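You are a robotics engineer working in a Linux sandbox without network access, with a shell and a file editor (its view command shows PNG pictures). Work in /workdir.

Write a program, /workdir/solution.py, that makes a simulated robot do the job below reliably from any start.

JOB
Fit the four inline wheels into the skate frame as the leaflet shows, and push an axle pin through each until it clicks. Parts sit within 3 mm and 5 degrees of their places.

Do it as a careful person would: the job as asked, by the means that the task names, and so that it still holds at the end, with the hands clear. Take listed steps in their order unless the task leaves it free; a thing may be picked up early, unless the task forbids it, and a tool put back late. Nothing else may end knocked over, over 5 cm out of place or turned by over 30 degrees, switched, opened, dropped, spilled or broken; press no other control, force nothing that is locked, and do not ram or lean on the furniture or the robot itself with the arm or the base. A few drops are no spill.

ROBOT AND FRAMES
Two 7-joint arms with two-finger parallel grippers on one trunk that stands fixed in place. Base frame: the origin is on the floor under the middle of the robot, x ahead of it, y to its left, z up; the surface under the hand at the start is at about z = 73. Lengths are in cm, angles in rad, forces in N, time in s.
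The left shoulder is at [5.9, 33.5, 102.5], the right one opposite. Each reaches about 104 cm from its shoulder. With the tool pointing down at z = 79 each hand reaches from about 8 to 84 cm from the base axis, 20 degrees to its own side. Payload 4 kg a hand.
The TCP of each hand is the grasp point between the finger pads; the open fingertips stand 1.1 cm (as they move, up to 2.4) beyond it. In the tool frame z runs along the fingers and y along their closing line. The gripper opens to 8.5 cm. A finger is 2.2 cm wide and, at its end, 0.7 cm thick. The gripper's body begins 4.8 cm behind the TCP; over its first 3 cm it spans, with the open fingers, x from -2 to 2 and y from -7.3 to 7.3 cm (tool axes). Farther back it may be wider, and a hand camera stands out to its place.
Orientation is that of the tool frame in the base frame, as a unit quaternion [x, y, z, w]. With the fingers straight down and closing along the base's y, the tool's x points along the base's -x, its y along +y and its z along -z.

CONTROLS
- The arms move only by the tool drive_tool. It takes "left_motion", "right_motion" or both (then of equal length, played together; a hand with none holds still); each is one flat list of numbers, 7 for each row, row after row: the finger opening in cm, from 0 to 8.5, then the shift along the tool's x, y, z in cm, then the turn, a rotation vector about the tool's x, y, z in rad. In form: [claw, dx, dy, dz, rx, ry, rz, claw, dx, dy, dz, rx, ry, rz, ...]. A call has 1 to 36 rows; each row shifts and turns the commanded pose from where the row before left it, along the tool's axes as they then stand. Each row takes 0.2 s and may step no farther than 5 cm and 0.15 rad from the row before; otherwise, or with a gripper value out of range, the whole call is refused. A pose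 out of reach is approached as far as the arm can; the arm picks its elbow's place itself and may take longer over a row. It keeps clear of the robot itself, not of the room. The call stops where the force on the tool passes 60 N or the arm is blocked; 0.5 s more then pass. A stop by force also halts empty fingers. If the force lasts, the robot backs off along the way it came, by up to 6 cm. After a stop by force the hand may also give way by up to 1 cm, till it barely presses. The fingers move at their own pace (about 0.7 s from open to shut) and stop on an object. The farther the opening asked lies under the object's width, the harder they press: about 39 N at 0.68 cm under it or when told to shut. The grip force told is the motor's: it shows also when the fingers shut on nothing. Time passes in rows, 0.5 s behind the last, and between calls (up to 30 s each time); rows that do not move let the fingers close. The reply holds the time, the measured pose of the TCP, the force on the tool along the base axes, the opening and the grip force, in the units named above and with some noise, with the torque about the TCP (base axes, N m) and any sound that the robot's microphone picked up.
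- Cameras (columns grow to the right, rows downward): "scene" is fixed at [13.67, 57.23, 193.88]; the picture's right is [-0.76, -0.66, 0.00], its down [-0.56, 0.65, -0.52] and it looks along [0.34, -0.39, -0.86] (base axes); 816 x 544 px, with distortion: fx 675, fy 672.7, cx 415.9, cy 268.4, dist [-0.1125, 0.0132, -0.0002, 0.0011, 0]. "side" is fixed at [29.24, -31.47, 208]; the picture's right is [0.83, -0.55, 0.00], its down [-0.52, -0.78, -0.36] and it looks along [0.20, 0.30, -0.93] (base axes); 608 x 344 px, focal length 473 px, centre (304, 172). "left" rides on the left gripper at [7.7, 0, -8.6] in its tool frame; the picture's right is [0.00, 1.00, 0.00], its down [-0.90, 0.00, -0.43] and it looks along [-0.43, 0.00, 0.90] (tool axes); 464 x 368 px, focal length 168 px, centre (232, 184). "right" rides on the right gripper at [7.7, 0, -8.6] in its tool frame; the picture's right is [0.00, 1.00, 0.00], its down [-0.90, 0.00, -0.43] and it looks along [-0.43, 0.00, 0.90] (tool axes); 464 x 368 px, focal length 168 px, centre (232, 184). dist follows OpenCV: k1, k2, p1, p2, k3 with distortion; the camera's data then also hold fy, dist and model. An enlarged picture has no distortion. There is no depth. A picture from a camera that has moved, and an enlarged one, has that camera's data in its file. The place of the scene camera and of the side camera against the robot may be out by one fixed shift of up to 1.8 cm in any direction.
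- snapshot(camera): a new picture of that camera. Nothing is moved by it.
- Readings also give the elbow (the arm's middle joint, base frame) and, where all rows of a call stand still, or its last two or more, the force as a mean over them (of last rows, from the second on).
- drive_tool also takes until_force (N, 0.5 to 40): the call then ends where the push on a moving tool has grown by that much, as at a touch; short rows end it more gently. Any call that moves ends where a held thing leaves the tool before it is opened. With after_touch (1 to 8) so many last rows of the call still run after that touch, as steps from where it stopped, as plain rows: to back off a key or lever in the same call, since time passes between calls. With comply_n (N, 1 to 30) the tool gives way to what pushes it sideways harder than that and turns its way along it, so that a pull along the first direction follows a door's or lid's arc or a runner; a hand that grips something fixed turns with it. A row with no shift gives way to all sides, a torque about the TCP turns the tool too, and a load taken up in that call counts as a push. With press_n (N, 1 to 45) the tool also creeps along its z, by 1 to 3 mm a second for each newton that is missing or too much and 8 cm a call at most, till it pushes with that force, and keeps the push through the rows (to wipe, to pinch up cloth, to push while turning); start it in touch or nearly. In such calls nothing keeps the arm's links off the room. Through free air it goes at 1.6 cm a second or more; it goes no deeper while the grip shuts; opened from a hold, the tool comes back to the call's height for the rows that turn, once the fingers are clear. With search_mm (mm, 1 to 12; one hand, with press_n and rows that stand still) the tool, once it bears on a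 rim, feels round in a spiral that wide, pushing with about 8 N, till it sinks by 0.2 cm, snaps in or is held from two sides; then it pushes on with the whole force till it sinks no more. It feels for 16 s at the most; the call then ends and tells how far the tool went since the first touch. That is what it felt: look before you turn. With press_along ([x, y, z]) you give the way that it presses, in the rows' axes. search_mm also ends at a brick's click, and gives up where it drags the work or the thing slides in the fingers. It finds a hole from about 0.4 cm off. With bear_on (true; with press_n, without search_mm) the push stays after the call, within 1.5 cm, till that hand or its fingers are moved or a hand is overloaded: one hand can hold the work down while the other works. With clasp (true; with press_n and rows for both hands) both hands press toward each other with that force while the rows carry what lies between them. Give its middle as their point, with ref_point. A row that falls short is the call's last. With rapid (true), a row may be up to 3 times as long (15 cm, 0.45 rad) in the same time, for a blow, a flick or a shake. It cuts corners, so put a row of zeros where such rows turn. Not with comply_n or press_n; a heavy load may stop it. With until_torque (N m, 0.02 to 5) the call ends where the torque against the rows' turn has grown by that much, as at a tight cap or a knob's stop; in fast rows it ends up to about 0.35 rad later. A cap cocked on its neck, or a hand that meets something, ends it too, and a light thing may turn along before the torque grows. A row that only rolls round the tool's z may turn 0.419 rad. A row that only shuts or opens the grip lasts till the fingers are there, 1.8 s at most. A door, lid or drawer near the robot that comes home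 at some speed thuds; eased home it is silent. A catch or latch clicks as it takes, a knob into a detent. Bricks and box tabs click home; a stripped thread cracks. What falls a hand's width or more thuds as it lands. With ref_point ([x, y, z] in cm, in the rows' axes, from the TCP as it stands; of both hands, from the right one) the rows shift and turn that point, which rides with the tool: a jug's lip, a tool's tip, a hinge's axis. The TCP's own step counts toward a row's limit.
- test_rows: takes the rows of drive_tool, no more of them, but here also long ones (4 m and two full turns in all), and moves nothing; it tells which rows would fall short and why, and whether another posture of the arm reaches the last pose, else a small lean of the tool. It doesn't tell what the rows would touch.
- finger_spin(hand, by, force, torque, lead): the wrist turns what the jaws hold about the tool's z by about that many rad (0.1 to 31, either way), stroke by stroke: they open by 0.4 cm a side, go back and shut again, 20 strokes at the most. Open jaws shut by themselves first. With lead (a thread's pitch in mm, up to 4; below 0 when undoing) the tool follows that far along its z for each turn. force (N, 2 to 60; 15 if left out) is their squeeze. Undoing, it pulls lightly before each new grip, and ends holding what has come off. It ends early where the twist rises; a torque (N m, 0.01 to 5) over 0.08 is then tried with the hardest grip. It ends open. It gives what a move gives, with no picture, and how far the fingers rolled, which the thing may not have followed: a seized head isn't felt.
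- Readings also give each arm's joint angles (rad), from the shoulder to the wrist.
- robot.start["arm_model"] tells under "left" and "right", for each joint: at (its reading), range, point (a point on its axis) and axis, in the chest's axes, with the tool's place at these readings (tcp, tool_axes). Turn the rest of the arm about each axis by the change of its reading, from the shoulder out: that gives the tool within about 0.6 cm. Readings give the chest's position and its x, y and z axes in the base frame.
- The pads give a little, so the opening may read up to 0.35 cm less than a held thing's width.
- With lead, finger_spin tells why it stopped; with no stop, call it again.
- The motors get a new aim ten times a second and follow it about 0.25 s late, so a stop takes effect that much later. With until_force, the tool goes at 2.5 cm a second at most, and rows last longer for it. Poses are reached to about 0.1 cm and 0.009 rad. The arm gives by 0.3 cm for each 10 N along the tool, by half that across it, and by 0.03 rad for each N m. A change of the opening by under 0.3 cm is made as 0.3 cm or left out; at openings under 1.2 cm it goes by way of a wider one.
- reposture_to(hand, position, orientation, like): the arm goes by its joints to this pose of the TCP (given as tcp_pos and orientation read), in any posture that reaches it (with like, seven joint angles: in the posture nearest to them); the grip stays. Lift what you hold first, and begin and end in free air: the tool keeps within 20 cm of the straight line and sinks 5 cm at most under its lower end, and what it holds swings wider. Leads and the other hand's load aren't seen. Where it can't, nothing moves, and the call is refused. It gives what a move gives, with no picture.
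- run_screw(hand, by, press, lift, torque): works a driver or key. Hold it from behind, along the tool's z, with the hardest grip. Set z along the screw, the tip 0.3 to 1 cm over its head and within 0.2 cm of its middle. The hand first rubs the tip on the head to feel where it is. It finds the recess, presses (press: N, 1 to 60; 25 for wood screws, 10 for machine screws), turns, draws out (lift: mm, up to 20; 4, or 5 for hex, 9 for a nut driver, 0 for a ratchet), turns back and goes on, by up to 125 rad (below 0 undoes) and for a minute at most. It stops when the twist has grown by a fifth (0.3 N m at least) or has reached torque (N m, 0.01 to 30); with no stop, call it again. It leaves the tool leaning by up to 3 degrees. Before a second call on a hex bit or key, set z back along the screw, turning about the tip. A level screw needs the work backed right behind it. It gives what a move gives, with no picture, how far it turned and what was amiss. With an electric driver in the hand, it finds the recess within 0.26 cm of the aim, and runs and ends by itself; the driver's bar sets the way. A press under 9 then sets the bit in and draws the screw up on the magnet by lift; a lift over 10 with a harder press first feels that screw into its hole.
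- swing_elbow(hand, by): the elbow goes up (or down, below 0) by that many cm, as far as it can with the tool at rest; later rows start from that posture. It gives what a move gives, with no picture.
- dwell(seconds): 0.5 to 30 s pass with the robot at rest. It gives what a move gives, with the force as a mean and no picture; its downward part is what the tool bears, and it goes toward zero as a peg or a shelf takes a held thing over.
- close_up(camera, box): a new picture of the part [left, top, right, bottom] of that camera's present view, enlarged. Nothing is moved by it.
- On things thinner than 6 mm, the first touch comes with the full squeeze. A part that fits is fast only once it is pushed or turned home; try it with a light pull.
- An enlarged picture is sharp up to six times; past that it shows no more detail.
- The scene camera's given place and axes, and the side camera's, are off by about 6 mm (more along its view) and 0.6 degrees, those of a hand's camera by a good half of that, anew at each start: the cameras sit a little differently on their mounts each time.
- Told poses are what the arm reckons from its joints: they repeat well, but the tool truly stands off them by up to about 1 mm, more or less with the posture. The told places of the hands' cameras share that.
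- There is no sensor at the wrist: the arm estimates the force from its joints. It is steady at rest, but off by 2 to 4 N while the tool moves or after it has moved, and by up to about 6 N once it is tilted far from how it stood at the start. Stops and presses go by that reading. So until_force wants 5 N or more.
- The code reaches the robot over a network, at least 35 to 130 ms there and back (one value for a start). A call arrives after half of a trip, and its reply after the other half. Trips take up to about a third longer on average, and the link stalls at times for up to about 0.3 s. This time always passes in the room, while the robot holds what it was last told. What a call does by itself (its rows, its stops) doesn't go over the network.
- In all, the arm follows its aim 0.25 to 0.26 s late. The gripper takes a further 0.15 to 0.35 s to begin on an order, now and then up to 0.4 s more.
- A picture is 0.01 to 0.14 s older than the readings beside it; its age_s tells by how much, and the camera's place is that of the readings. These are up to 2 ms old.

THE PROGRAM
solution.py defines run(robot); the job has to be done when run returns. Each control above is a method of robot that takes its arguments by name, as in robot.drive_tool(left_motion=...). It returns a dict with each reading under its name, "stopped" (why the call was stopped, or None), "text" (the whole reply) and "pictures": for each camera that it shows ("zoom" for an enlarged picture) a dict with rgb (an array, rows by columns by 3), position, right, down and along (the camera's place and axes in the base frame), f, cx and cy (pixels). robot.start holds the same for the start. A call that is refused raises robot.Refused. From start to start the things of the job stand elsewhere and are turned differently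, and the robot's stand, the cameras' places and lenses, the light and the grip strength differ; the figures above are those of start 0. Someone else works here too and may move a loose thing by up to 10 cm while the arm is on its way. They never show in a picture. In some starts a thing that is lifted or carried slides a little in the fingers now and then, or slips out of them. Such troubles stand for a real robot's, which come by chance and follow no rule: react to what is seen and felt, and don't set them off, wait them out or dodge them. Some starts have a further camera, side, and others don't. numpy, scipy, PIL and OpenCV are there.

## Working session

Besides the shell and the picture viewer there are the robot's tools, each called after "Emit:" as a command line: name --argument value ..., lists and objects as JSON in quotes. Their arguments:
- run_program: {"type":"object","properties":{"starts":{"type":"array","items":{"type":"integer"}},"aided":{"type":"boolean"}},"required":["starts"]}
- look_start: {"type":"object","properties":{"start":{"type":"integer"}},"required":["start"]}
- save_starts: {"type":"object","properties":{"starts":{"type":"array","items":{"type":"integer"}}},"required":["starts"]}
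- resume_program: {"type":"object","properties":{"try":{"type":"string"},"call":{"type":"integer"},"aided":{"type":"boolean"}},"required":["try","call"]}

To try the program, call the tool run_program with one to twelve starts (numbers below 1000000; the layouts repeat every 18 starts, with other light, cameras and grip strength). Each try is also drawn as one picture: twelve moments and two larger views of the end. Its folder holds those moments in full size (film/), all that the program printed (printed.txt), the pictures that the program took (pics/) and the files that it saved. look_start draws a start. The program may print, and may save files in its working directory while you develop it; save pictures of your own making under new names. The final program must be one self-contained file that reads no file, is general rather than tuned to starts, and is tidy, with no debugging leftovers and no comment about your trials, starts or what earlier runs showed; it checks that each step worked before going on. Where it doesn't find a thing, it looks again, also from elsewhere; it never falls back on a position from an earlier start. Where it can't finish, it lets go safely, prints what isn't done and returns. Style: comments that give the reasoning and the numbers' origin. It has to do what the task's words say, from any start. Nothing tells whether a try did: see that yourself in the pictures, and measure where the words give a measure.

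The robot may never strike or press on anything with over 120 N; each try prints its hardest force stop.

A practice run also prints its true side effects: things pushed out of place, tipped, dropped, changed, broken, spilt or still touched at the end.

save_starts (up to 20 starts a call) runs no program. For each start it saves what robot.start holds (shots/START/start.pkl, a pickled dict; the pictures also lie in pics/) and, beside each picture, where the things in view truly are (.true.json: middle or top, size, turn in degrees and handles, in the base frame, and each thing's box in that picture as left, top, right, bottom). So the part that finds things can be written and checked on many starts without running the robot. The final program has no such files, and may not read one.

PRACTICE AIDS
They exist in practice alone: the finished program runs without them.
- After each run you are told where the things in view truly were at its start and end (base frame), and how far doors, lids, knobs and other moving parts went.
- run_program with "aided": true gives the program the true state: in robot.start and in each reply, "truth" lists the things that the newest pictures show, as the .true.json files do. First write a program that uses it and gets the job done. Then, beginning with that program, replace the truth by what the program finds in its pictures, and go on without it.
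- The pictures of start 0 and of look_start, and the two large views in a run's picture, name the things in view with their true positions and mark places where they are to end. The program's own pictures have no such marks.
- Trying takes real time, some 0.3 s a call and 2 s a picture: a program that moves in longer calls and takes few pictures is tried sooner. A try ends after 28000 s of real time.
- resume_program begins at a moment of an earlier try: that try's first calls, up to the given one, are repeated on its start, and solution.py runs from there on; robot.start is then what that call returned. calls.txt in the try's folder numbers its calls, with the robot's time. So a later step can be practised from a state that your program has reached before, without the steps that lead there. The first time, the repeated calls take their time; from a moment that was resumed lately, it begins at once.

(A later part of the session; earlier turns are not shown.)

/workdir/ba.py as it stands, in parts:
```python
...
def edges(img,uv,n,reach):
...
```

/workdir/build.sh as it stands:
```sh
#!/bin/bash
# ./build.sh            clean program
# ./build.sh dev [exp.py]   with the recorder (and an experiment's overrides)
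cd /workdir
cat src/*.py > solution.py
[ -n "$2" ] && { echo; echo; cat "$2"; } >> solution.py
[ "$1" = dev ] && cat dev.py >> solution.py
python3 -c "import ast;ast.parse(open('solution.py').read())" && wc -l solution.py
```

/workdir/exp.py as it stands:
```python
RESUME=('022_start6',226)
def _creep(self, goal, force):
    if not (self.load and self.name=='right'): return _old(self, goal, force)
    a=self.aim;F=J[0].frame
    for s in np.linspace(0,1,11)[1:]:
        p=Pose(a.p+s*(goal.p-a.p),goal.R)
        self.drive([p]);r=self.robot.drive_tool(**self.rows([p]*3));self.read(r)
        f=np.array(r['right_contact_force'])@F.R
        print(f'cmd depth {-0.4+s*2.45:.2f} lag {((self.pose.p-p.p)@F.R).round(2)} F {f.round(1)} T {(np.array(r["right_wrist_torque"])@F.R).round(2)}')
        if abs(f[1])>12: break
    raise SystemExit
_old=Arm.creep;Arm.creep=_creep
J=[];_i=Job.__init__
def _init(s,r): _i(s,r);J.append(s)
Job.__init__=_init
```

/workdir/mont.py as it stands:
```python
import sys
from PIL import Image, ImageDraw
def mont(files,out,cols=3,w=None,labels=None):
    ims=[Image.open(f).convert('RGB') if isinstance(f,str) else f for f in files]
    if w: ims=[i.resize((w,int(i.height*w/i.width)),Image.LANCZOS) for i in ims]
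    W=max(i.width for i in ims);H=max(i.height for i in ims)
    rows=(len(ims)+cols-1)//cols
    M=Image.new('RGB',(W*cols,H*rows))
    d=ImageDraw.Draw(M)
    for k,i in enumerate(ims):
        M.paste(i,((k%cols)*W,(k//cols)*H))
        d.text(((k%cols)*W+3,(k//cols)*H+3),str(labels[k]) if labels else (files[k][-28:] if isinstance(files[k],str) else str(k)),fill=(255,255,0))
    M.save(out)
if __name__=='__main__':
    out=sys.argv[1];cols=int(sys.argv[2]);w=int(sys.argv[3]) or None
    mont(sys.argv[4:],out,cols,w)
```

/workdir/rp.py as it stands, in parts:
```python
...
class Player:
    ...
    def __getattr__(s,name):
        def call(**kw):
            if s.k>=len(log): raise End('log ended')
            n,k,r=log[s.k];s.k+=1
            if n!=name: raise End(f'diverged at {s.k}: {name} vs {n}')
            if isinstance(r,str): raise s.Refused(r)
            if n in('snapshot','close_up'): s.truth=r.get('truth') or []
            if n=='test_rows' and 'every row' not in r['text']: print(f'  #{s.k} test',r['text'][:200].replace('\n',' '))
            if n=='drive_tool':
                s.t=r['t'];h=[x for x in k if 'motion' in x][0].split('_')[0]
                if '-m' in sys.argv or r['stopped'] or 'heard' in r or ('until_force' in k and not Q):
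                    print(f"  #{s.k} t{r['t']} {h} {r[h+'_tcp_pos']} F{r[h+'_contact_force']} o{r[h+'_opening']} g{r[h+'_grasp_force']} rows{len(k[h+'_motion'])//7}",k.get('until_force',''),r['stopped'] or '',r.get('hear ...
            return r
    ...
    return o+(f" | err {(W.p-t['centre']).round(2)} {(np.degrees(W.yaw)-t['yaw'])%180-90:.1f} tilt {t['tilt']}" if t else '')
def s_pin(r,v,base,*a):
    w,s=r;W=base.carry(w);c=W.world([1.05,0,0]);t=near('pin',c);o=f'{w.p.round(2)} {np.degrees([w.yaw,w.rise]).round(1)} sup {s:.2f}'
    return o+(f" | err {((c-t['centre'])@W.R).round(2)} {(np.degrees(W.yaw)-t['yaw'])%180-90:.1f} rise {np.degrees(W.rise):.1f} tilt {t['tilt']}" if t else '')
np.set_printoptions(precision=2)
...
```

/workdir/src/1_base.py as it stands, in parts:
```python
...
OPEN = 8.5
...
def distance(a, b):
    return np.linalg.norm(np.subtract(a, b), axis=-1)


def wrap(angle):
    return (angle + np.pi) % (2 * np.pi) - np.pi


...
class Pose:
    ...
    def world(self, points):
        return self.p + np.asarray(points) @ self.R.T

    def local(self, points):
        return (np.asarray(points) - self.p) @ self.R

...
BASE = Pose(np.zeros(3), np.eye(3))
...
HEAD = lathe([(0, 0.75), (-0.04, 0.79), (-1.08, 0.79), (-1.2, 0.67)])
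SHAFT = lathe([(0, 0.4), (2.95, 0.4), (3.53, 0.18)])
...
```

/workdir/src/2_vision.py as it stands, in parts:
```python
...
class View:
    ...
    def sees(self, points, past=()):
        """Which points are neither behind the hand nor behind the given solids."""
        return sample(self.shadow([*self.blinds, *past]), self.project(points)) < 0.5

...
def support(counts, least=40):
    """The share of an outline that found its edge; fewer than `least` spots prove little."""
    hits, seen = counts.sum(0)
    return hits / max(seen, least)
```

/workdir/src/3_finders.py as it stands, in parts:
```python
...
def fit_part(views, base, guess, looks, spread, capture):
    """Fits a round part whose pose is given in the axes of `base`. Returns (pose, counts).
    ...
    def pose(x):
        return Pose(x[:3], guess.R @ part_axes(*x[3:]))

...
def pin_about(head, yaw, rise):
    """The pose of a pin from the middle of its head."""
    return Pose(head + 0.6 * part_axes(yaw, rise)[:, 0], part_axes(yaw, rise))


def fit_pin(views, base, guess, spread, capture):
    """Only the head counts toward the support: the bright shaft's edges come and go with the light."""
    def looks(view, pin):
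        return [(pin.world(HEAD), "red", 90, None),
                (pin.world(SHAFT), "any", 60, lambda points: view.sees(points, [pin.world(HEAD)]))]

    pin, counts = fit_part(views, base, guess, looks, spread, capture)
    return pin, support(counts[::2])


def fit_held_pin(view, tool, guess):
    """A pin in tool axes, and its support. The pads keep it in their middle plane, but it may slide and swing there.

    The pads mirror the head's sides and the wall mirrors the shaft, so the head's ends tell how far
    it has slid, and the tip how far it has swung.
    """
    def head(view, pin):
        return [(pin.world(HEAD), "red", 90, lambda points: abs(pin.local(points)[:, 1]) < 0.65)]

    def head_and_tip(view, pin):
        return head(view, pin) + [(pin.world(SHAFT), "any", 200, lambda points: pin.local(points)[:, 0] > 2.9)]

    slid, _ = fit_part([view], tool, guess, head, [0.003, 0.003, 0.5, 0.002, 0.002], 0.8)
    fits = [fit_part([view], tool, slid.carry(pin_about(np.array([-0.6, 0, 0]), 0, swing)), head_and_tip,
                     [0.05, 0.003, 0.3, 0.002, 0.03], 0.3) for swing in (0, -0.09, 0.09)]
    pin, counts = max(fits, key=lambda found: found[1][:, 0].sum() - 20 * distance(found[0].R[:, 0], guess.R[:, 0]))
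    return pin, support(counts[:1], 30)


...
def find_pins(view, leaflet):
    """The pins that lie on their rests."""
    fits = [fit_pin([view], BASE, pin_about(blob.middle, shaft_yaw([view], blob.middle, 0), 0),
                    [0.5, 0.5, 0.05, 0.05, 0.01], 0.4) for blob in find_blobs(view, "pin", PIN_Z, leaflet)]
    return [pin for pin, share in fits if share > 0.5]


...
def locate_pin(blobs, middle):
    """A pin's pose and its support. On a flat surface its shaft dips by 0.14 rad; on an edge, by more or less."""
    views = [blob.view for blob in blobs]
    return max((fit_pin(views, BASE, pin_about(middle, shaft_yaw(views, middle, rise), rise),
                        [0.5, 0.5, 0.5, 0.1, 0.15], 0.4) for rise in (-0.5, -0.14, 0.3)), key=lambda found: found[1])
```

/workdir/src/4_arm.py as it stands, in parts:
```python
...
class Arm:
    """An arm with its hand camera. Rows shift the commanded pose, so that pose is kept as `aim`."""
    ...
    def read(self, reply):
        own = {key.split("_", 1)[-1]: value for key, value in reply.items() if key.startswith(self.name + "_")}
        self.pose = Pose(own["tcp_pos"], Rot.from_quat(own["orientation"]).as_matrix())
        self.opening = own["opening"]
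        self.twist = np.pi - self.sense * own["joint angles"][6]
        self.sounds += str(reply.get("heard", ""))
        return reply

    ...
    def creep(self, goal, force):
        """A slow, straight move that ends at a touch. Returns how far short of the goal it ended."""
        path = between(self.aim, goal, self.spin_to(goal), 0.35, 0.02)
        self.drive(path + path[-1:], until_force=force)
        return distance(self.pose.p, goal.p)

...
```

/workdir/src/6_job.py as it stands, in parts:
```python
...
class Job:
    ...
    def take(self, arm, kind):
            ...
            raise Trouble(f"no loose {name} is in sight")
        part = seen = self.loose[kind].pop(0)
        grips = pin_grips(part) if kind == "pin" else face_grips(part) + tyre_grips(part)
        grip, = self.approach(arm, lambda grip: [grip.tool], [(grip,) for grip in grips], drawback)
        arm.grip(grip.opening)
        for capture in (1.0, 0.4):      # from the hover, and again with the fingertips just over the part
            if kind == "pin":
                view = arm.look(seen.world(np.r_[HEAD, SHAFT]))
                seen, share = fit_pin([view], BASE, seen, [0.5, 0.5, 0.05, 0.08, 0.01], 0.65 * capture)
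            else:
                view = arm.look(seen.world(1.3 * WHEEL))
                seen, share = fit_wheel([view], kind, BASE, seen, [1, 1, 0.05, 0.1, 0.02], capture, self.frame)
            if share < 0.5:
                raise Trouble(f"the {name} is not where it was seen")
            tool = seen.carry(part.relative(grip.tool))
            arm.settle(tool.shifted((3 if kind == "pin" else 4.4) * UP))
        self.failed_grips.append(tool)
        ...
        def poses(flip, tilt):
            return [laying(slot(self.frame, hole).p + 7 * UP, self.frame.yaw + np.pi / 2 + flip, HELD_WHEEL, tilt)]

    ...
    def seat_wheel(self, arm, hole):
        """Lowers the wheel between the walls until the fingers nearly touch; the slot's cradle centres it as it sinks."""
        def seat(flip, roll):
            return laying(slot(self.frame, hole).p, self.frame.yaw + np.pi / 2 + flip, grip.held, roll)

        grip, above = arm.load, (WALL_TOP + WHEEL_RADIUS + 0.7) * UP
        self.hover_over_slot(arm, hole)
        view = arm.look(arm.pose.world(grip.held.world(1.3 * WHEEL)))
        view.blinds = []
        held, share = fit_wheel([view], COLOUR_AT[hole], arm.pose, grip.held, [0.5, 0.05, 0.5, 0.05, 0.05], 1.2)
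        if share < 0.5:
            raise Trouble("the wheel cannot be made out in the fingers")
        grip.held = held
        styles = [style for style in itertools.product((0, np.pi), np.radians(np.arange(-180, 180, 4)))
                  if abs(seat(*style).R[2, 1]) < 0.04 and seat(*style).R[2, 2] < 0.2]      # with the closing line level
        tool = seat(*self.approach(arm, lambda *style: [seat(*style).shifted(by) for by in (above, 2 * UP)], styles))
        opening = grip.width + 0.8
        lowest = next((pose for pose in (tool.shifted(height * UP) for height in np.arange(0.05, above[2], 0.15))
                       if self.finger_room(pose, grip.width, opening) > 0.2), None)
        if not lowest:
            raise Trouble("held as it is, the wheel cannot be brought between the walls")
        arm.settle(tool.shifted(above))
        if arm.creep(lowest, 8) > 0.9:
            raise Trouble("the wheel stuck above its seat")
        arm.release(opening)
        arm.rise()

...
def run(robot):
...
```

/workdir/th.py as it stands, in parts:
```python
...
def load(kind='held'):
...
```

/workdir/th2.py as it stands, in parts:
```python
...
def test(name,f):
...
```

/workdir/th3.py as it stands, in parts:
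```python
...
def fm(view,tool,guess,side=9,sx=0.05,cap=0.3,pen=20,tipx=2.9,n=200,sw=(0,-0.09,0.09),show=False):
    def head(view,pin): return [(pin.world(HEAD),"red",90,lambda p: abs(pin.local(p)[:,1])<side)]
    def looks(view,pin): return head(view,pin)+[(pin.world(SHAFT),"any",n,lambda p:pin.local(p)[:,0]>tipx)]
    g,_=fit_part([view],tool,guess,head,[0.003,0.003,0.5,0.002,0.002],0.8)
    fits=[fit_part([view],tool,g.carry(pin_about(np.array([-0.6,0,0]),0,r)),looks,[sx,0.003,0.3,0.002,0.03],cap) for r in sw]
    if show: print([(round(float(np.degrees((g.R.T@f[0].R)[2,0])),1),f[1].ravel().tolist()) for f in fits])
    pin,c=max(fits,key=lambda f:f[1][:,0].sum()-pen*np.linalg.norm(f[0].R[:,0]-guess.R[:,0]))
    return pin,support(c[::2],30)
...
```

```bash
cd /workdir && sed -i 's/key=lambda f:f\[1\]\[:,0\].sum()-pen/key=lambda f:f[1][1,0]-pen/' th3.py && cat > th4.py <<'E'
from th3 import *
test('tip-only pen35',lambda *a:fm(*a,side=0.74,sx=0.15,pen=35))
E
cat > th5.py <<'E'
from th import *
D=load('loose')
def one(v,g,cap): return fit_pin([v],BASE,g,[0.5,0.5,0.05,0.08,0.01],cap)[0]
def multi(v,g,cap):
    def looks(view,pin): return [(pin.world(HEAD),"red",90,None),(pin.world(SHAFT),"any",60,lambda p:view.sees(p,[pin.world(HEAD)]))]
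    fits=[fit_part([v],BASE,pin_about(g.world([-0.6,0,0]),g.yaw+d,g.rise),looks,[0.5,0.5,0.05,0.08,0.01],cap) for d in(0,-0.12,0.12)]
    return max(fits,key=lambda f:f[1][:,0].sum())[0]
def headfirst(v,g,cap):
    g=fit_part([v],BASE,g,lambda view,pin:[(pin.world(HEAD),"red",90,None)],[0.5,0.5,0.05,0.15,0.01],cap)[0]
    return one(v,g,0.15)
for name,f in(('one',one),('multi',multi),('head',headfirst)):
  for dy,off in((0,0),(7,0.2),(-7,-0.2)):
    E=[]
    for run_,k,v,tool,guess,got,T in D[::2]:
        g=guess if not dy else pin_about(T.world([-0.6+off,off,0]),T.yaw+np.radians(dy),T.rise)
        p=f(v,g,0.65); E.append([*T.local(p.p),np.degrees(wrap(p.yaw-T.yaw))])
    E=np.array(E); print(name,dy,E.mean(0),E.std(0),'bad',(abs(E[:,3])>2.5).sum(),len(E))
E
(python3 th4.py & python3 th5.py; wait) | cut -c1-220
```

```text
tip-only pen35 0 0 mean [-0.06 -0.01  0.01 -0.13  0.96] sd [0.05 0.05 0.04 0.36 0.04] minsup 0.83 bad 0 []
tip-only pen35 -0.8 5 mean [-0.06 -0.01  0.02 -0.03  0.96] sd [0.05 0.05 0.05 0.43 0.04] minsup 0.85 bad 0 []
tip-only pen35 0 -5 mean [-0.06 -0.01  0.01 -0.27  0.96] sd [0.05 0.05 0.08 0.81 0.04] minsup 0.85 bad 1 ['_start6#276:-0.66']
one 0 [-0.04 -0.01  0.02  0.2 ] [0.05 0.05 0.07 1.2 ] bad 3 72
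one 7 [-0.04  0.04  0.01  5.03] [0.05 0.05 0.03 3.46] bad 50 72
one -7 [-0.04 -0.08 -0.   -6.63] [0.05 0.06 0.02 2.1 ] bad 66 72
multi 0 [-0.04 -0.02  0.02 -0.14] [0.05 0.05 0.07 1.1 ] bad 1 72
multi 7 [-0.04 -0.01  0.03  0.68] [0.05 0.06 0.04 2.06] bad 7 72
multi -7 [-0.04 -0.02  0.03 -0.68] [0.05 0.05 0.04 1.98] bad 6 72
head 0 [-0.04 -0.02  0.04 -0.19] [0.05 0.05 0.09 0.43] bad 0 72
head 7 [-0.05 -0.01  0.04 -0.13] [0.05 0.05 0.07 0.42] bad 0 72
head -7 [-0.05 -0.01  0.04 -0.13] [0.05 0.05 0.06 0.42] bad 0 72
```

```bash
cd /workdir && python3 - <<'E'
p='src/3_finders.py'; s=open(p).read()
i=s.index('def fit_pin(views'); j=s.index('def fit_held_pin')
s=s[:i]+'''def fit_pin(views, guess, spread, capture):
    """The head is fitted first and alone gives the support, since highlights on the shaft pass for its edges."""
    def head(view, pin):
        return [(pin.world(HEAD), "red", 90, None)]

    def head_and_shaft(view, pin):
        return head(view, pin) + [(pin.world(SHAFT), "any", 60, lambda points: view.sees(points, [pin.world(HEAD)]))]

    rough, _ = fit_part(views, BASE, guess, head, spread, capture)
    pin, counts = fit_part(views, BASE, rough, head_and_shaft, spread, 0.15)
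    return pin, support(counts[::2])


'''+s[j:]
s=s.replace("[:, 1]) < 0.65)]","[:, 1]) < 0.74)]").replace("[0.05, 0.003, 0.3, 0.002, 0.03], 0.3)","[0.15, 0.003, 0.3, 0.002, 0.03], 0.3)")
s=s.replace("    pin, counts = max(fits, key=lambda found: found[1][:, 0].sum() - 20 * distance(found[0].R[:, 0], guess.R[:, 0]))",
"    # A swing is rare, so each degree of it has to be worth 0.6 more of the tip's 40 spots.\n    pin, counts = max(fits, key=lambda found: found[1][1, 0] - 35 * distance(found[0].R[:, 0], guess.R[:, 0]))")
s=s.replace("fit_pin([view], BASE, ","fit_pin([view], ").replace("fit_pin(views, BASE, ","fit_pin(views, ")
open(p,'w').write(s)
p='src/6_job.py'; s=open(p).read()
s=s.replace("fit_pin([view], BASE, seen, [0.5, 0.5, 0.05, 0.08, 0.01]","fit_pin([view], seen, [0.5, 0.5, 0.05, 0.15, 0.01]")
s=s.replace("if arm.creep(lowest, 8) > 0.9:","if arm.creep(lowest, 14) > 0.9:       # rubbing along a wall takes up to 8 N")
open(p,'w').write(s)
s=open('rp.py').read()
s=s.replace("def s_pin(r,v,base,*a):\n","def s_pin(r,v,base,*a):\n    if not(a and isinstance(a[0],Pose)): base=BASE\n")
s=s.replace("if s.k>=len(log): raise","if s.k>=min(len(log),int(os.environ.get('UPTO',9999))): raise")
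open('rp.py','w').write(s)
E
f(){ for d in $2; do UPTO=19 python3 rp.py $d $1 2>&1 | grep fit_pin | sed 's/.*sup //; s/| err \[[^]]*\]//; s/rise.*//' | tr '\n' ';'; echo; done; }
R="runs/025_start12 runs/025_start13 runs/025_start14 runs/025_start15 runs/025_start16 runs/025_start17 runs/024_start2 runs/024_start8"
f "" "$R" > v/o1.txt & f -new "$R" > v/o2.txt; wait; paste v/o1.txt v/o2.txt
```

```text
0.83  -1.6 ;0.80  -0.4 ;0.81  2.3 ;0.74  2.8 ;	0.82  -1.4 ;0.80  -0.3 ;0.81  2.4 ;0.74  2.9 ;
0.78  2.9 ;0.80  0.2 ;0.80  0.7 ;0.83  1.0 ;	0.79  -0.6 ;0.80  0.4 ;0.80  0.9 ;0.82  1.1 ;
0.91  -1.9 ;0.93  -1.7 ;0.90  -0.3 ;0.91  -0.9 ;	0.93  -1.8 ;0.96  -1.7 ;0.90  -0.4 ;0.94  -0.9 ;
0.73  -1.9 ;0.77  -0.9 ;0.74  1.4 ;0.77  1.5 ;	0.73  -1.9 ;0.77  -1.0 ;0.74  1.5 ;0.71  -2.3 ;
0.90  0.3 ;0.79  0.7 ;0.88  -0.2 ;0.89  -0.5 ;	0.89  0.2 ;0.81  0.6 ;0.89  -0.2 ;0.89  -0.5 ;
	
0.76  -0.1 ;0.79  1.6 ;0.80  0.9 ;0.76  1.3 ;	0.76  0.0 ;0.78  -1.6 ;0.80  1.0 ;0.76  1.3 ;
0.92  5.8 ;0.87  1.8 ;0.87  0.3 ;0.92  0.6 ;	0.93  6.9 ;0.88  3.4 ;0.86  1.8 ;0.92  1.0 ;
```

```bash
cd /workdir && cat > t2v.py <<'E'
"""two-view pin fits of old runs redone with the new code"""
import sys,io,contextlib,glob
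new={}; exec(''.join(open(f).read() for f in sorted(glob.glob('src/*.py'))),new)
for d in sys.argv[1:]:
    g={'__name__':'x'}; sys.argv=['rp',d,'-q']
    exec(open('rp.py').read().split('try: run(P)')[0],g); out=[]
    f=g['locate_pin']
    def h(b,m):
        r=f(b,m); n=new['locate_pin'](b,m)
        out.append(g['s_pin'](r,None,g['BASE']).split('sup')[1]+'   NEW'+g['s_pin'](n,None,g['BASE']).split('sup')[1]); return r
    g['locate_pin']=h
    with contextlib.redirect_stdout(io.StringIO()):
        try: g['run'](g['P'])
        except g['End']: pass
    print('\n'.join(out))
E
python3 t2v.py runs/022_start6 & python3 t2v.py runs/024_start2 runs/024_start6; wait
```

```text
 0.91 | err [-0.02 -0.03  0.15] -1.4 rise 5.6 tilt 90   NEW 0.92 | err [-0.02 -0.04  0.15] -1.4 rise 5.6 tilt 90
 0.84 | err [-0.1  -0.06  0.03] -0.7 rise 0.9 tilt 90   NEW 0.91 | err [-0.05 -0.08  0.2 ] -1.1 rise 5.2 tilt 90
 0.84 | err [-0.06 -0.12  0.09] -0.9 rise 2.0 tilt 90   NEW 0.84 | err [-0.05 -0.13  0.11] -1.0 rise 2.7 tilt 90
 0.91 | err [-0.   -0.15  0.22] -0.9 rise 5.3 tilt 90   NEW 0.91 | err [-0.   -0.16  0.22] -1.0 rise 5.2 tilt 90
 0.88 | err [-0.05 -0.13  0.07] -1.7 rise 3.4 tilt 90   NEW 0.88 | err [-0.05 -0.13  0.07] -1.7 rise 3.8 tilt 90
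 0.91 | err [-0.04 -0.14  0.19] -1.5 rise 5.0 tilt 90   NEW 0.91 | err [-0.03 -0.16  0.19] -1.5 rise 5.3 tilt 90
 0.86 | err [ 0.02 -0.11  0.27] -1.5 rise 6.9 tilt 90   NEW 0.88 | err [ 0.01 -0.11  0.27] -1.5 rise 7.1 tilt 90
 0.86 | err [-0.1  -0.14  0.11] -0.9 rise 2.6 tilt 90   NEW 0.86 | err [-0.1  -0.15  0.1 ] -0.9 rise 2.7 tilt 90
 0.87 | err [-0.02 -0.17  0.15] -1.6 rise 2.0 tilt 90   NEW 0.86 | err [-0.02 -0.17  0.16] -1.6 rise 2.2 tilt 90
 0.90 | err [-0.06  0.15 -0.21] 6.3 rise -7.3 tilt 83   NEW 0.92 | err [-0.06  0.18 -0.12] 6.7 rise -6.3 tilt 83
 0.84 | err [-0.02 -0.06 -0.07] -0.8 rise -0.1 tilt 90   NEW 0.84 | err [-0.02 -0.06 -0.06] -0.8 rise 0.2 tilt 90
```

```bash
cd /workdir
cat > exp_drop.py <<'E'
BUDGET = {"left": 2, "right": 4}
SEED = 1
_drive = Arm.drive
def _dropping(self, poses, claws=None, **options):
    if not hasattr(self, "rng"):
        self.rng = np.random.default_rng(int(abs(self.pose.p).sum() * 100) + SEED); self.budget = BUDGET[self.name]; self.left_rows = None
    if not self.load:
        self.left_rows = None
    elif self.budget and not options:
        if self.left_rows is None:
            self.left_rows = int(self.rng.integers(1, 26 if self.name == "left" else 38)) if self.rng.random() < 0.75 else 9999
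        if self.left_rows < len(poses):
            k = self.left_rows; self.budget -= 1
            load, self.load = self.load, None
            path = (poses + poses[-1:] * 3)[max(0, k - 30):k + 3]
            _drive(self, path, [0] * (len(path) - 3) + [min(OPEN, load.width + 1.2)] * 3)
            _drive(self, [self.aim] * 4, [min(OPEN, load.width + 1.2)] * 4)
            print("dropped at", self.pose.p.round(1))
            self.load = load
            return _drive(self, [self.aim] * 2)
        self.left_rows -= len(poses)
    return _drive(self, poses, claws, **options)
Arm.drive = _dropping
E
./build.sh dev exp_drop.py
```

```text
1544 solution.py
```

Emit:
run_program --starts '[1,2,4,7,11,13]' --aided true

```text
start 1: the program ran to its end; ended at 667 s after 494 calls; force stops 0; side effects: none; picture: runs/026_start1/film.png
truly, at the start (base frame, cm): skate frame middle [53.9, 4.2, 77.4], turned -41.0 degrees; orange inline wheel middle [56.2, 39.7, 77.4], turned -74.0 degrees; teal inline wheel middle [47.0, 37.0, 77.4], turned -74.0 degrees; teal inline wheel middle [59.1, 29.7, 77.4], turned -74.0 degrees; orange inline wheel middle [49.9, 27.0, 77.4], turned -74.0 degrees; axle pin middle [48.5, -22.1, 75.3], turned -57.0 degrees; axle pin middle [51.1, -26.1, 75.3], turned -57.0 degrees; axle pin middle [53.7, -30.2, 75.3], turned -57.0 degrees; axle pin middle [56.3, -34.2, 75.3], turned -57.0 degrees; skate wheel board middle [53.0, 33.3, 74.1], turned -74.0 degrees; axle pin board middle [51.4, -28.8, 74.2], turned -57.0 degrees
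truly, at the end (base frame, cm): skate frame middle [53.7, 4.1, 77.4], turned -40.0 degrees; orange inline wheel middle [62.4, -3.1, 80.6], turned -40.0 degrees; teal inline wheel middle [50.8, 6.5, 80.6], turned -40.0 degrees; teal inline wheel middle [56.6, 1.7, 80.6], turned -40.0 degrees; orange inline wheel middle [45.0, 11.3, 80.6], turned -40.0 degrees; axle pin middle [44.7, 10.9, 80.7], turned 141.0 degrees; axle pin middle [50.5, 6.1, 80.6], turned -40.0 degrees; axle pin middle [56.3, 1.3, 80.6], turned -40.0 degrees; axle pin middle [62.0, -3.5, 80.6], turned -41.0 degrees; skate wheel board middle [53.0, 33.3, 74.1], turned -74.0 degrees; axle pin board middle [51.4, -28.8, 74.2], turned -57.0 degrees
dropped at [56.1 39.6 91.4]
Trouble: the part has slipped out of the left hand.
dropped at [54.4 28.3 88.8]
Trouble: the part has slipped out of the left hand.
dropped at [ 57.3 -11.4  88.1]
Trouble: the part has slipped out of the right hand.
dropped at [ 57.1 -10.7  88.1]
Trouble: the part has slipped out of the right hand.
dropped at [57.2 -9.3 88.2]
Trouble: the part has slipped out of the right hand.
dropped at [58.2 -8.1 82.3]
Trouble: the part has slipped out of the right hand.
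Trouble: the pin has not clicked home.
Trouble: the pin has not clicked home.
Trouble: the pin has not clicked home.
Trouble: the pin is not in its hole.
All four wheels are in the frame and all four pins have clicked home.
calls 494 pictures 135

start 2: the program ran to its end; ended at 517 s after 336 calls; force stops 0; side effects: sk wheel0 on the floor; picture: runs/026_start2/film.png
truly, at the start (base frame, cm): skate frame middle [59.0, 3.7, 77.4], turned 78.0 degrees; orange inline wheel middle [71.6, 38.3, 77.4], turned -86.0 degrees; teal inline wheel middle [62.0, 37.6, 77.4], turned -86.0 degrees; teal inline wheel middle [72.3, 27.9, 77.4], turned -86.0 degrees; orange inline wheel middle [62.8, 27.2, 77.4], turned -86.0 degrees; axle pin middle [63.9, -18.3, 75.3], turned -86.0 degrees; axle pin middle [64.3, -23.1, 75.3], turned -86.0 degrees; axle pin middle [64.6, -27.8, 75.3], turned -86.0 degrees; axle pin middle [64.9, -32.6, 75.3], turned -86.0 degrees; skate wheel board middle [67.2, 32.7, 74.1], turned -86.0 degrees; axle pin board middle [63.3, -25.5, 74.2], turned -86.0 degrees
truly, at the end (base frame, cm): skate frame middle [59.0, 3.7, 77.4], turned 78.0 degrees; orange inline wheel middle [67.0, -195.9, 1.2], turned -57.0 degrees; teal inline wheel middle [61.9, 37.6, 77.4], turned -86.0 degrees; teal inline wheel middle [72.3, 27.9, 77.4], turned -86.0 degrees; orange inline wheel middle [61.3, 14.7, 80.6], turned -102.0 degrees; axle pin middle [63.9, -18.3, 75.3], turned -86.0 degrees; axle pin middle [64.3, -23.1, 75.3], turned -86.0 degrees; axle pin middle [64.6, -27.8, 75.3], turned -86.0 degrees; axle pin middle [64.9, -32.6, 75.3], turned -86.0 degrees
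dropped at [71.5 38.3 91.4]
Trouble: the part has slipped out of the left hand.
dropped at [61.4 14.6 90. ]
Trouble: the part has slipped out of the left hand.
Trouble: no loose orange wheel is in sight.
Trouble: no loose orange wheel is in sight.
Trouble: no loose orange wheel is in sight.
Trouble: no loose orange wheel is in sight.
Trouble: the left hand did not arrive: it fell short.
Trouble: no loose orange wheel is in sight.
Trouble: no loose orange wheel is in sight.
Trouble: no loose orange wheel is in sight.
Trouble: no loose orange wheel is in sight.
Trouble: the left hand did not arrive: it fell short.
Trouble: no loose orange wheel is in sight.
Trouble: no loose orange wheel is in sight.
Not done: 3 wheels are not in the frame and 4 pins have not clicked home.
calls 336 pictures 121

start 4: the program ran to its end; ended at 586 s after 400 calls; force stops 0; side effects: none; picture: runs/026_start4/film.png
truly, at the start (base frame, cm): skate frame middle [55.6, 6.7, 77.4], turned -170.0 degrees; orange inline wheel middle [63.0, 39.7, 77.4], turned -104.0 degrees; teal inline wheel middle [53.7, 42.0, 77.4], turned -104.0 degrees; teal inline wheel middle [60.4, 29.6, 77.4], turned -104.0 degrees; orange inline wheel middle [51.1, 32.0, 77.4], turned -104.0 degrees; axle pin middle [53.2, -9.6, 75.3], turned -91.0 degrees; axle pin middle [53.1, -14.4, 75.3], turned -91.0 degrees; axle pin middle [53.1, -19.2, 75.3], turned -91.0 degrees; axle pin middle [53.0, -24.0, 75.3], turned -91.0 degrees; axle pin board middle [52.0, -16.8, 74.2], turned -91.0 degrees; skate wheel board middle [57.1, 35.8, 74.1], turned -104.0 degrees
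truly, at the end (base frame, cm): skate frame middle [55.6, 6.6, 77.4], turned -170.0 degrees; orange inline wheel middle [44.5, 4.7, 80.6], turned -170.0 degrees; teal inline wheel middle [59.3, 7.3, 80.6], turned -170.0 degrees; teal inline wheel middle [51.9, 6.0, 80.6], turned -170.0 degrees; orange inline wheel middle [66.7, 8.6, 80.6], turned -170.0 degrees; axle pin middle [44.4, 5.2, 80.6], turned -16.0 degrees; axle pin middle [51.8, 6.5, 80.6], turned -170.0 degrees; axle pin middle [59.2, 7.8, 80.6], turned -170.0 degrees; axle pin middle [66.6, 9.1, 80.7], turned -169.0 degrees; skate wheel board middle [57.0, 35.8, 74.1], turned -104.0 degrees
dropped at [66.8  8.5 91.3]
Trouble: the part has slipped out of the left hand.
dropped at [56.9 21.8 91.4]
Trouble: the part has slipped out of the left hand.
Trouble: the wheel is not seen in its seat.
dropped at [50.7 -9.4 88. ]
Trouble: the part has slipped out of the right hand.
dropped at [ 40.1 -14.2  82.8]
Trouble: the part has slipped out of the right hand.
dropped at [43.1 11.  88.2]
Trouble: the part has slipped out of the right hand.
dropped at [50.7 -5.2 88.1]
Trouble: the part has slipped out of the right hand.
All four wheels are in the frame and all four pins have clicked home.
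calls 400 pictures 109

start 7: the program ran to its end; ended at 359 s after 258 calls; force stops 0; side effects: none; picture: runs/026_start7/film.png
truly, at the start (base frame, cm): skate frame middle [61.3, 8.7, 77.4], turned -21.0 degrees; orange inline wheel middle [60.2, 40.4, 77.4], turned -89.0 degrees; teal inline wheel middle [50.6, 40.3, 77.4], turned -89.0 degrees; teal inline wheel middle [60.4, 30.0, 77.4], turned -89.0 degrees; orange inline wheel middle [50.8, 29.9, 77.4], turned -89.0 degrees; axle pin middle [53.0, -17.4, 75.3], turned -58.0 degrees; axle pin middle [55.5, -21.5, 75.3], turned -58.0 degrees; axle pin middle [58.1, -25.6, 75.3], turned -58.0 degrees; axle pin middle [60.6, -29.6, 75.3], turned -58.0 degrees; axle pin board middle [55.8, -24.1, 74.2], turned -58.0 degrees; skate wheel board middle [55.5, 35.1, 74.1], turned -89.0 degrees
truly, at the end (base frame, cm): 
Trouble: the part has slipped out of the left hand.
dropped at [68.  15.8 91.4]
Trouble: the part has slipped out of the left hand.
dropped at [67.9 10.8 89. ]
Trouble: the part has slipped out of the left hand.
Trouble: the left hand finds no way to its goal.
Trouble: the left hand finds no way to its goal.
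Trouble: the left hand finds no way to its goal.
Trouble: the part has slipped out of the left hand.
Trouble: the left hand finds no way to its goal.
Trouble: the left hand finds no way to its goal.
Trouble: the left hand finds no way to its goal.
Trouble: the left hand finds no way to its goal.
Trouble: the left hand finds no way to its goal.
Not done: 4 wheels are not in the frame and 4 pins have not clicked home.
calls 258 pictures 85

start 11: the program ran to its end; ended at 640 s after 433 calls; force stops 0; side effects: none; picture: runs/026_start11/film.png
truly, at the start (base frame, cm): skate frame middle [71.5, 2.0, 77.4], turned -14.0 degrees; orange inline wheel middle [70.5, 27.2, 77.4], turned -115.0 degrees; teal inline wheel middle [61.8, 31.2, 77.4], turned -115.0 degrees; teal inline wheel middle [66.1, 17.7, 77.4], turned -115.0 degrees; orange inline wheel middle [57.4, 21.8, 77.4], turned -115.0 degrees; axle pin middle [60.2, -25.5, 75.3], turned -102.0 degrees; axle pin middle [59.2, -30.2, 75.3], turned -102.0 degrees; axle pin middle [58.1, -34.9, 75.3], turned -102.0 degrees; axle pin middle [57.1, -39.6, 75.3], turned -102.0 degrees; axle pin board middle [57.5, -32.3, 74.2], turned -102.0 degrees; skate wheel board middle [63.9, 24.5, 74.1], turned -115.0 degrees
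truly, at the end (base frame, cm): skate frame middle [65.5, 2.1, 77.4], turned -15.0 degrees; orange inline wheel middle [54.6, 5.0, 80.6], turned 165.0 degrees; teal inline wheel middle [61.8, 3.1, 80.6], turned 165.0 degrees; teal inline wheel middle [69.1, 1.2, 80.6], turned 165.0 degrees; orange inline wheel middle [76.3, -0.7, 80.6], turned -15.0 degrees; axle pin middle [54.4, 4.4, 80.7], turned 165.0 degrees; axle pin middle [61.7, 2.6, 80.6], turned 165.0 degrees; axle pin middle [69.0, 0.7, 80.6], turned -14.0 degrees; axle pin middle [76.2, -1.2, 80.6], turned -15.0 degrees; axle pin board middle [57.5, -32.3, 74.2], turned -102.0 degrees
Trouble: the part has slipped out of the left hand.
dropped at [ 68.4 -17.3  87.9]
Trouble: the part has slipped out of the right hand.
dropped at [ 73.6 -13.7  88.3]
Trouble: the part has slipped out of the right hand.
dropped at [ 58.6 -15.   88. ]
Trouble: the part has slipped out of the right hand.
dropped at [54.  -6.3 88.1]
Trouble: the part has slipped out of the right hand.
All four wheels are in the frame and all four pins have clicked home.
calls 433 pictures 115

start 13: the program ran to its end; ended at 343 s after 245 calls; force stops 0; side effects: sk wheel0 is still touched; picture: runs/026_start13/film.png
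truly, at the start (base frame, cm): skate frame middle [54.5, -7.3, 77.4], turned -52.0 degrees; orange inline wheel middle [58.1, 25.0, 77.4], turned -89.0 degrees; teal inline wheel middle [48.5, 24.7, 77.4], turned -89.0 degrees; teal inline wheel middle [58.3, 14.6, 77.4], turned -89.0 degrees; orange inline wheel middle [48.7, 14.3, 77.4], turned -89.0 degrees; axle pin middle [61.6, -27.1, 75.3], turned -88.0 degrees; axle pin middle [61.7, -31.9, 75.3], turned -88.0 degrees; axle pin middle [61.9, -36.7, 75.3], turned -88.0 degrees; axle pin middle [62.0, -41.5, 75.3], turned -88.0 degrees; skate wheel board middle [53.4, 19.6, 74.1], turned -89.0 degrees; axle pin board middle [60.7, -34.3, 74.2], turned -88.0 degrees; skate leaflet middle [89.1, 4.5, 86.3], turned -100.0 degrees
truly, at the end (base frame, cm): skate frame middle [54.5, -7.3, 77.4], turned -52.0 degrees; orange inline wheel middle [61.4, -15.9, 89.0], turned 54.0 degrees; teal inline wheel middle [48.4, 24.7, 77.4], turned -89.0 degrees; teal inline wheel middle [57.2, 14.5, 77.2], turned -89.0 degrees; orange inline wheel middle [48.7, 14.3, 77.4], turned -89.0 degrees; axle pin middle [61.6, -27.1, 75.3], turned -88.0 degrees; axle pin middle [61.7, -31.9, 75.3], turned -88.0 degrees; axle pin middle [61.9, -36.7, 75.3], turned -88.0 degrees; axle pin middle [62.0, -41.5, 75.3], turned -88.0 degrees; axle pin board middle [60.7, -34.3, 74.2], turned -88.0 degrees; skate leaflet middle [89.1, 4.5, 86.3], turned -100.0 degrees; skate wheel board middle [53.4, 19.6, 74.1], turned -89.0 degrees
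dropped at [59.3  7.6 91.4]
Trouble: the part has slipped out of the left hand.
dropped at [64.8 11.6 82.5]
Trouble: the part has slipped out of the left hand.
Trouble: the left hand finds no way to its goal.
Trouble: the left hand finds no way to its goal.
Trouble: the left hand finds no way to its goal.
Trouble: the left hand finds no way to its goal.
Trouble: the left hand finds no way to its goal.
Trouble: the left hand finds no way to its goal.
Trouble: the left hand finds no way to its goal.
Trouble: the left hand finds no way to its goal.
Trouble: the left hand finds no way to its goal.
Trouble: the left hand finds no way to its goal.
Not done: 4 wheels are not in the frame and 4 pins have not clicked home.
Trouble: the left hand finds no way to its goal.
Trouble: the left hand finds no way to its goal.
Trouble: the left hand finds no way to its goal.
Trouble: the left hand finds no way to its goal.
Trouble: the left hand finds no way to its goal.
Trouble: the left hand finds no way to its goal.
Trouble: the left hand finds no way to its goal.
Trouble: the left hand finds no way to its goal.
Trouble: the left hand finds no way to its goal.
Trouble: the left hand finds no way to its goal.
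Trouble: the left hand finds no way to its goal.
Trouble: the left hand finds no way to its goal.
calls 245 pictures 80
```

```bash
cd /workdir; (python3 rp.py runs/026_start7 -p 2>&1 | cut -c1-170 > v/o7.txt; mkdir -p v/s7; rm -f v/s7/*; cp v/rp/* v/s7/; python3 rp.py runs/026_start13 -p 2>&1 | cut -c1-170 > v/o13.txt); sed -n '/mount_wheel/,$p' v/o7.txt | grep -v "fit_frame\|style \[" | head -60
```

```text
== mount_wheel (-11.25,) #24 t13.9
  #35 locate_wheel orange [60.24 40.4  77.54] [0.9 1.1] sup 0.70 | err [0.04 0.   0.14] -0.1 tilt 90
  #37 style (2.4, np.float64(5.2), 0.0, array([ 0., -0.,  0.])) span 57.4 twist 1.64
  #39 fit_wheel orange [60.24 40.42 77.45] [ 0.9 -0.1] sup 0.96 | err [0.04 0.02 0.05] -0.1 tilt 90
  #41 fit_wheel orange [60.19 40.42 77.35] [0.8 0.5] sup 0.89 | err [-0.01  0.02 -0.05] -0.2 tilt 90
  #43 t37.8 left [60.21, 40.35, 79.62] F[-0.8, 0.3, 0.0] o5.25 g0.1 rows14 8  
  #45 t41.0 left [60.23, 40.4, 89.01] F[0.4, -0.3, -0.9] o0.0 g24.3 rows8  stopped in row 5 (left hand): the held thing left the tool; the commanded pose is now the measu
Trouble: the part has slipped out of the left hand.
== mount_wheel (-11.25,) #46 t41.0
  #58 locate_wheel orange [60.36 40.49 77.57] [0.7 3.1] sup 0.68 | err [ 0.16 -0.01  0.17] -0.3 tilt 90
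  #60 style (2.4, np.float64(5.5), 0.0, array([ 0., -0.,  0.])) span 57.6 twist 1.63
  #62 fit_wheel orange [60.25 40.5  77.41] [ 1.1 -0.2] sup 0.97 | err [0.05 0.   0.01] 0.1 tilt 90
  #64 fit_wheel orange [60.27 40.51 77.35] [1.  0.8] sup 0.94 | err [ 0.07  0.01 -0.05] 0.0 tilt 90
  #66 t68.1 left [60.46, 40.53, 79.62] F[-0.3, -0.5, 0.4] o5.48 g0.1 rows14 8  
  #70 t75.3 left [67.99, 15.95, 91.39] F[1.2, -0.6, -1.4] o3.63 g0.1 rows9   thud
dropped at [68.  15.8 91.4]
Trouble: the part has slipped out of the left hand.
== mount_wheel (-11.25,) #73 t79.1
  #81 locate_wheel orange [63.65 17.02 74.36] [154.  89.] sup 0.98 | err [0.05 0.02 0.16] 63.0 tilt 180
  #83 style (7.0, 8.5, 2.58, array([-44.,   9.,   0.])) span 62.9 twist 1.36
  #85 fit_wheel orange [63.62 17.06 74.26] [-77.1  89.8] sup 1.00 | err [0.02 0.06 0.06] 11.9 tilt 180
  #87 fit_wheel orange [63.66 17.05 74.24] [-111.3   89.8] sup 0.99 | err [0.06 0.05 0.04] -22.3 tilt 180
  #90 t106.7 left [63.9, 17.48, 74.91] F[1.0, 0.1, 0.0] o8.53 g0.0 rows14 8  
dropped at [67.9 10.8 89. ]
Trouble: the part has slipped out of the left hand.
== mount_wheel (-11.25,) #97 t116.8
  #105 locate_wheel orange [71.91 26.22 74.36] [-97.4  89.7] sup 0.99 | err [ 0.01 -0.08  0.16] 53.6 tilt 0
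  #107 style (7.0, 8.5, 2.58, array([ 42., -17.,   0.])) span 64.5 twist 4.82
  #109 fit_wheel orange [71.89 26.24 74.29] [82.9 89.9] sup 1.00 | err [-0.01 -0.06  0.09] 53.9 tilt 0
  #112 fit_wheel orange [71.89 26.25 74.25] [75.2 90. ] sup 1.00 | err [-0.01 -0.05  0.05] 46.2 tilt 0
  #114 t141.9 left [71.78, 25.83, 74.97] F[-0.4, -0.2, -0.7] o8.53 g0.0 rows14 8  
  #120 fit_wheel orange [-0.27  0.    0.91] [ -0.3 -45.7] sup 0.80 | err [-0.01 -0.04  0.06] 34.1 tilt 36
Trouble: the left hand finds no way to its goal.
== mount_wheel (-11.25,) #120 t151.0
  #124 fit_wheel orange [-0.26  0.    0.9 ] [ -0.2 -45.7] sup 0.79 | err [ 0.02 -0.03  0.04] 34.6 tilt 36
Trouble: the left hand finds no way to its goal.
== mount_wheel (-11.25,) #124 t152.7
  #128 fit_wheel orange [-0.26  0.    0.9 ] [ -0.2 -45.7] sup 0.80 | err [ 0.02 -0.03  0.04] 34.6 tilt 36
Trouble: the left hand finds no way to its goal.
  #132 t164.9 left [71.79, 25.91, 75.04] F[1.0, 0.2, 0.2] o6.99 g38.9 rows14 6  
== mount_wheel (-11.25,) #134 t168.9
  #147 locate_wheel orange [71.95 26.31 74.36] [82.2 88.9] sup 1.00 | err [-0.05  0.01  0.16] 54.2 tilt 0
  #149 style (7.0, 8.5, 2.53, array([ 41., -17.,   0.])) span 64.3 twist 4.73
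  #151 fit_wheel orange [71.96 26.29 74.29] [67.  89.8] sup 1.00 | err [-0.04 -0.01  0.09] 39.0 tilt 0
  #153 fit_wheel orange [71.97 26.29 74.25] [168.3  89.9] sup 1.00 | err [-0.03 -0.01  0.05] -39.7 tilt 0
  #155 t200.7 left [71.78, 25.94, 75.03] F[-0.3, 0.0, 0.1] o8.53 g0.0 rows14 8  
  #159 t208.6 left [71.65, 11.25, 89.5] F[0.4, -0.1, 0.0] o0.48 g2.0 rows21  stopped in row 14 (left hand): the held thing left the tool; the commanded pose is now the me
Trouble: the part has slipped out of the left hand.
== mount_wheel (-11.25,) #160 t208.6
  #168 locate_wheel orange [60.69 20.58 74.3 ] [-62.6  89.6] sup 0.98 | err [-0.01 -0.02  0.1 ] 53.4 tilt 180
  #170 style (7.0, 8.5, 3.26, array([-21.,  13.,   0.])) span 63.6 twist 4.00
  #172 fit_wheel orange [60.71 20.61 74.28] [-128.9   89.1] sup 1.00 | err [0.01 0.01 0.08] -12.9 tilt 180
  #175 fit_wheel orange [60.69 20.58 74.25] [111.7  89.8] sup 1.00 | err [-0.01 -0.02  0.05] 47.7 tilt 180
  #178 t236.8 left [60.77, 20.69, 75.0] F[0.3, -0.2, 0.6] o8.53 g0.0 rows14 8  
  #184 fit_wheel orange [ 0.21 -0.    0.78] [179.1 -65.3] sup 0.68 | err [-0.05  0.05  0.02] -5.2 tilt 147
Trouble: the left hand finds no way to its goal.
== mount_wheel (-11.25,) #184 t245.2
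  #188 fit_wheel orange [ 0.2  -0.    0.78] [178.9 -65.5] sup 0.66 | err [-0.06  0.06  0.01] -5.1 tilt 147
Trouble: the left hand finds no way to its goal.
== mount_wheel (-11.25,) #188 t246.9
```

```bash
cd /workdir && sed -n '/mount_wheel/,$p' v/o13.txt | grep -v "fit_frame" | head -52
```

```text
== mount_wheel (-11.25,) #24 t15.3
  #26 style (2.4, np.float64(5.0), 0.0, array([ 0., -0.,  0.])) span 55.2 twist 1.82
  #28 fit_wheel orange [58.13 25.03 77.42] [ 1.8 -0.3] sup 0.99 | err [0.03 0.03 0.02] 0.8 tilt 90
  #30 fit_wheel orange [58.12 25.01 77.39] [1.7 0.5] sup 0.97 | err [ 0.02  0.01 -0.01] 0.7 tilt 90
  #32 t28.5 left [58.11, 24.99, 79.68] F[-0.6, 1.4, 1.4] o5.04 g0.0 rows14 8  
dropped at [59.3  7.6 91.4]
Trouble: the part has slipped out of the left hand.
== mount_wheel (-11.25,) #39 t37.4
  #43 style [115.   0.] span 64.2 twist 2.33
  #46 style [229.   0.] span 64.9 twist 4.18
  #47 locate_wheel orange [64.92 11.57 74.68] [ 9.7 81. ] sup 1.00 | err [ 0.02  0.07 -0.02] -10.3 tilt 169
  #49 style (7.0, 8.5, 3.3, array([  3., -15.,   0.])) span 58.1 twist 0.93
  #51 fit_wheel orange [64.88 11.57 74.7 ] [ 2.6 78.4] sup 0.99 | err [-0.02  0.07 -0.  ] -17.4 tilt 169
  #53 fit_wheel orange [64.92 11.6  74.66] [ 1.8 79.1] sup 1.00 | err [ 0.02  0.1  -0.04] -18.2 tilt 169
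  #56 t66.2 left [64.78, 11.52, 75.34] F[1.4, 1.1, 0.8] o8.53 g0.1 rows14 8  
dropped at [64.8 11.6 82.5]
Trouble: the part has slipped out of the left hand.
== mount_wheel (-11.25,) #62 t77.4
  #66 style [23.  0.] span 67.5 twist 0.88
  #69 style [138.   0.] span 64.3 twist 2.72
  #70 locate_wheel orange [66.3  11.68 74.18] [-102.1   85.8] sup 0.99 | err [ 0.1   0.08 -0.02] 47.9 tilt 180
  #72 style (7.0, 8.5, 3.51, array([-8., 13.,  0.])) span 71.0 twist 3.91
  #74 fit_wheel orange [66.32 11.75 74.25] [-131.2   89.6] sup 1.00 | err [0.12 0.15 0.05] 18.8 tilt 180
  #76 fit_wheel orange [66.32 11.72 74.21] [-120.5   89.3] sup 1.00 | err [0.12 0.12 0.01] 29.5 tilt 180
  #78 t98.8 left [66.39, 11.85, 74.91] F[0.2, 1.6, 0.2] o8.53 g0.1 rows14 8  
  #82 style [180. -12.] span 70.0 twist 2.92
  #84 fit_wheel orange [ 0.04 -0.01  0.92] [171.6 -72.5] sup 0.81 | err [ 0.09  0.12 -0.03] 6.5 tilt 150
Trouble: the left hand finds no way to its goal.
== mount_wheel (-11.25,) #84 t107.3
  #86 style [180. -12.] span 69.9 twist 2.92
  #88 fit_wheel orange [ 0.04 -0.01  0.92] [171.5 -72.4] sup 0.81 | err [0.01 0.05 0.02] 6.6 tilt 150
Trouble: the left hand finds no way to its goal.
== mount_wheel (-11.25,) #88 t109.2
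  #90 style [180. -12.] span 69.9 twist 2.92
  #92 fit_wheel orange [ 0.04 -0.01  0.92] [171.3 -72.4] sup 0.78 | err [ 0.08  0.06 -0.06] 6.7 tilt 150
Trouble: the left hand finds no way to its goal.
  #94 style [] span 70.8 twist 3.87
  #96 t121.0 left [66.35, 11.98, 75.1] F[-0.7, 1.8, 0.9] o7.0 g43.9 rows14 6  
== mount_wheel (-11.25,) #98 t124.8
  #102 style [206.   0.] span 65.7 twist 3.83
  #105 style [92.  0.] span 66.3 twist 1.97
  #106 locate_wheel orange [66.24 11.77 74.16] [-41.7  88.2] sup 1.00 | err [ 0.04  0.07 -0.04] -71.7 tilt 180
  #108 style (7.0, 8.5, 3.58, array([  5., -14.,   0.])) span 59.9 twist 1.06
  #110 fit_wheel orange [66.14 11.77 74.24] [29.6 89.6] sup 0.97 | err [-0.06  0.07  0.04] -0.4 tilt 180
  #113 fit_wheel orange [66.19 11.77 74.24] [40.6 89.6] sup 1.00 | err [-0.01  0.07  0.04] 10.6 tilt 180
  #115 t146.3 left [66.11, 11.75, 74.95] F[-0.8, 1.1, 1.0] o8.53 g0.0 rows14 8  
  #119 style [180. -12.] span 69.9 twist 2.93
  #121 fit_wheel orange [ 0.09 -0.    0.82] [-172.1  -74.1] sup 0.83 | err [0.03 0.09 0.03] -14.3 tilt 152
Trouble: the left hand finds no way to its goal.
  #123 style [] span 59.0 twist 1.06
  #125 t165.9 left [66.23, 11.65, 75.02] F[0.4, 1.2, 2.4] o6.96 g43.3 rows14 6  
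== mount_wheel (-11.25,) #127 t170.0
```

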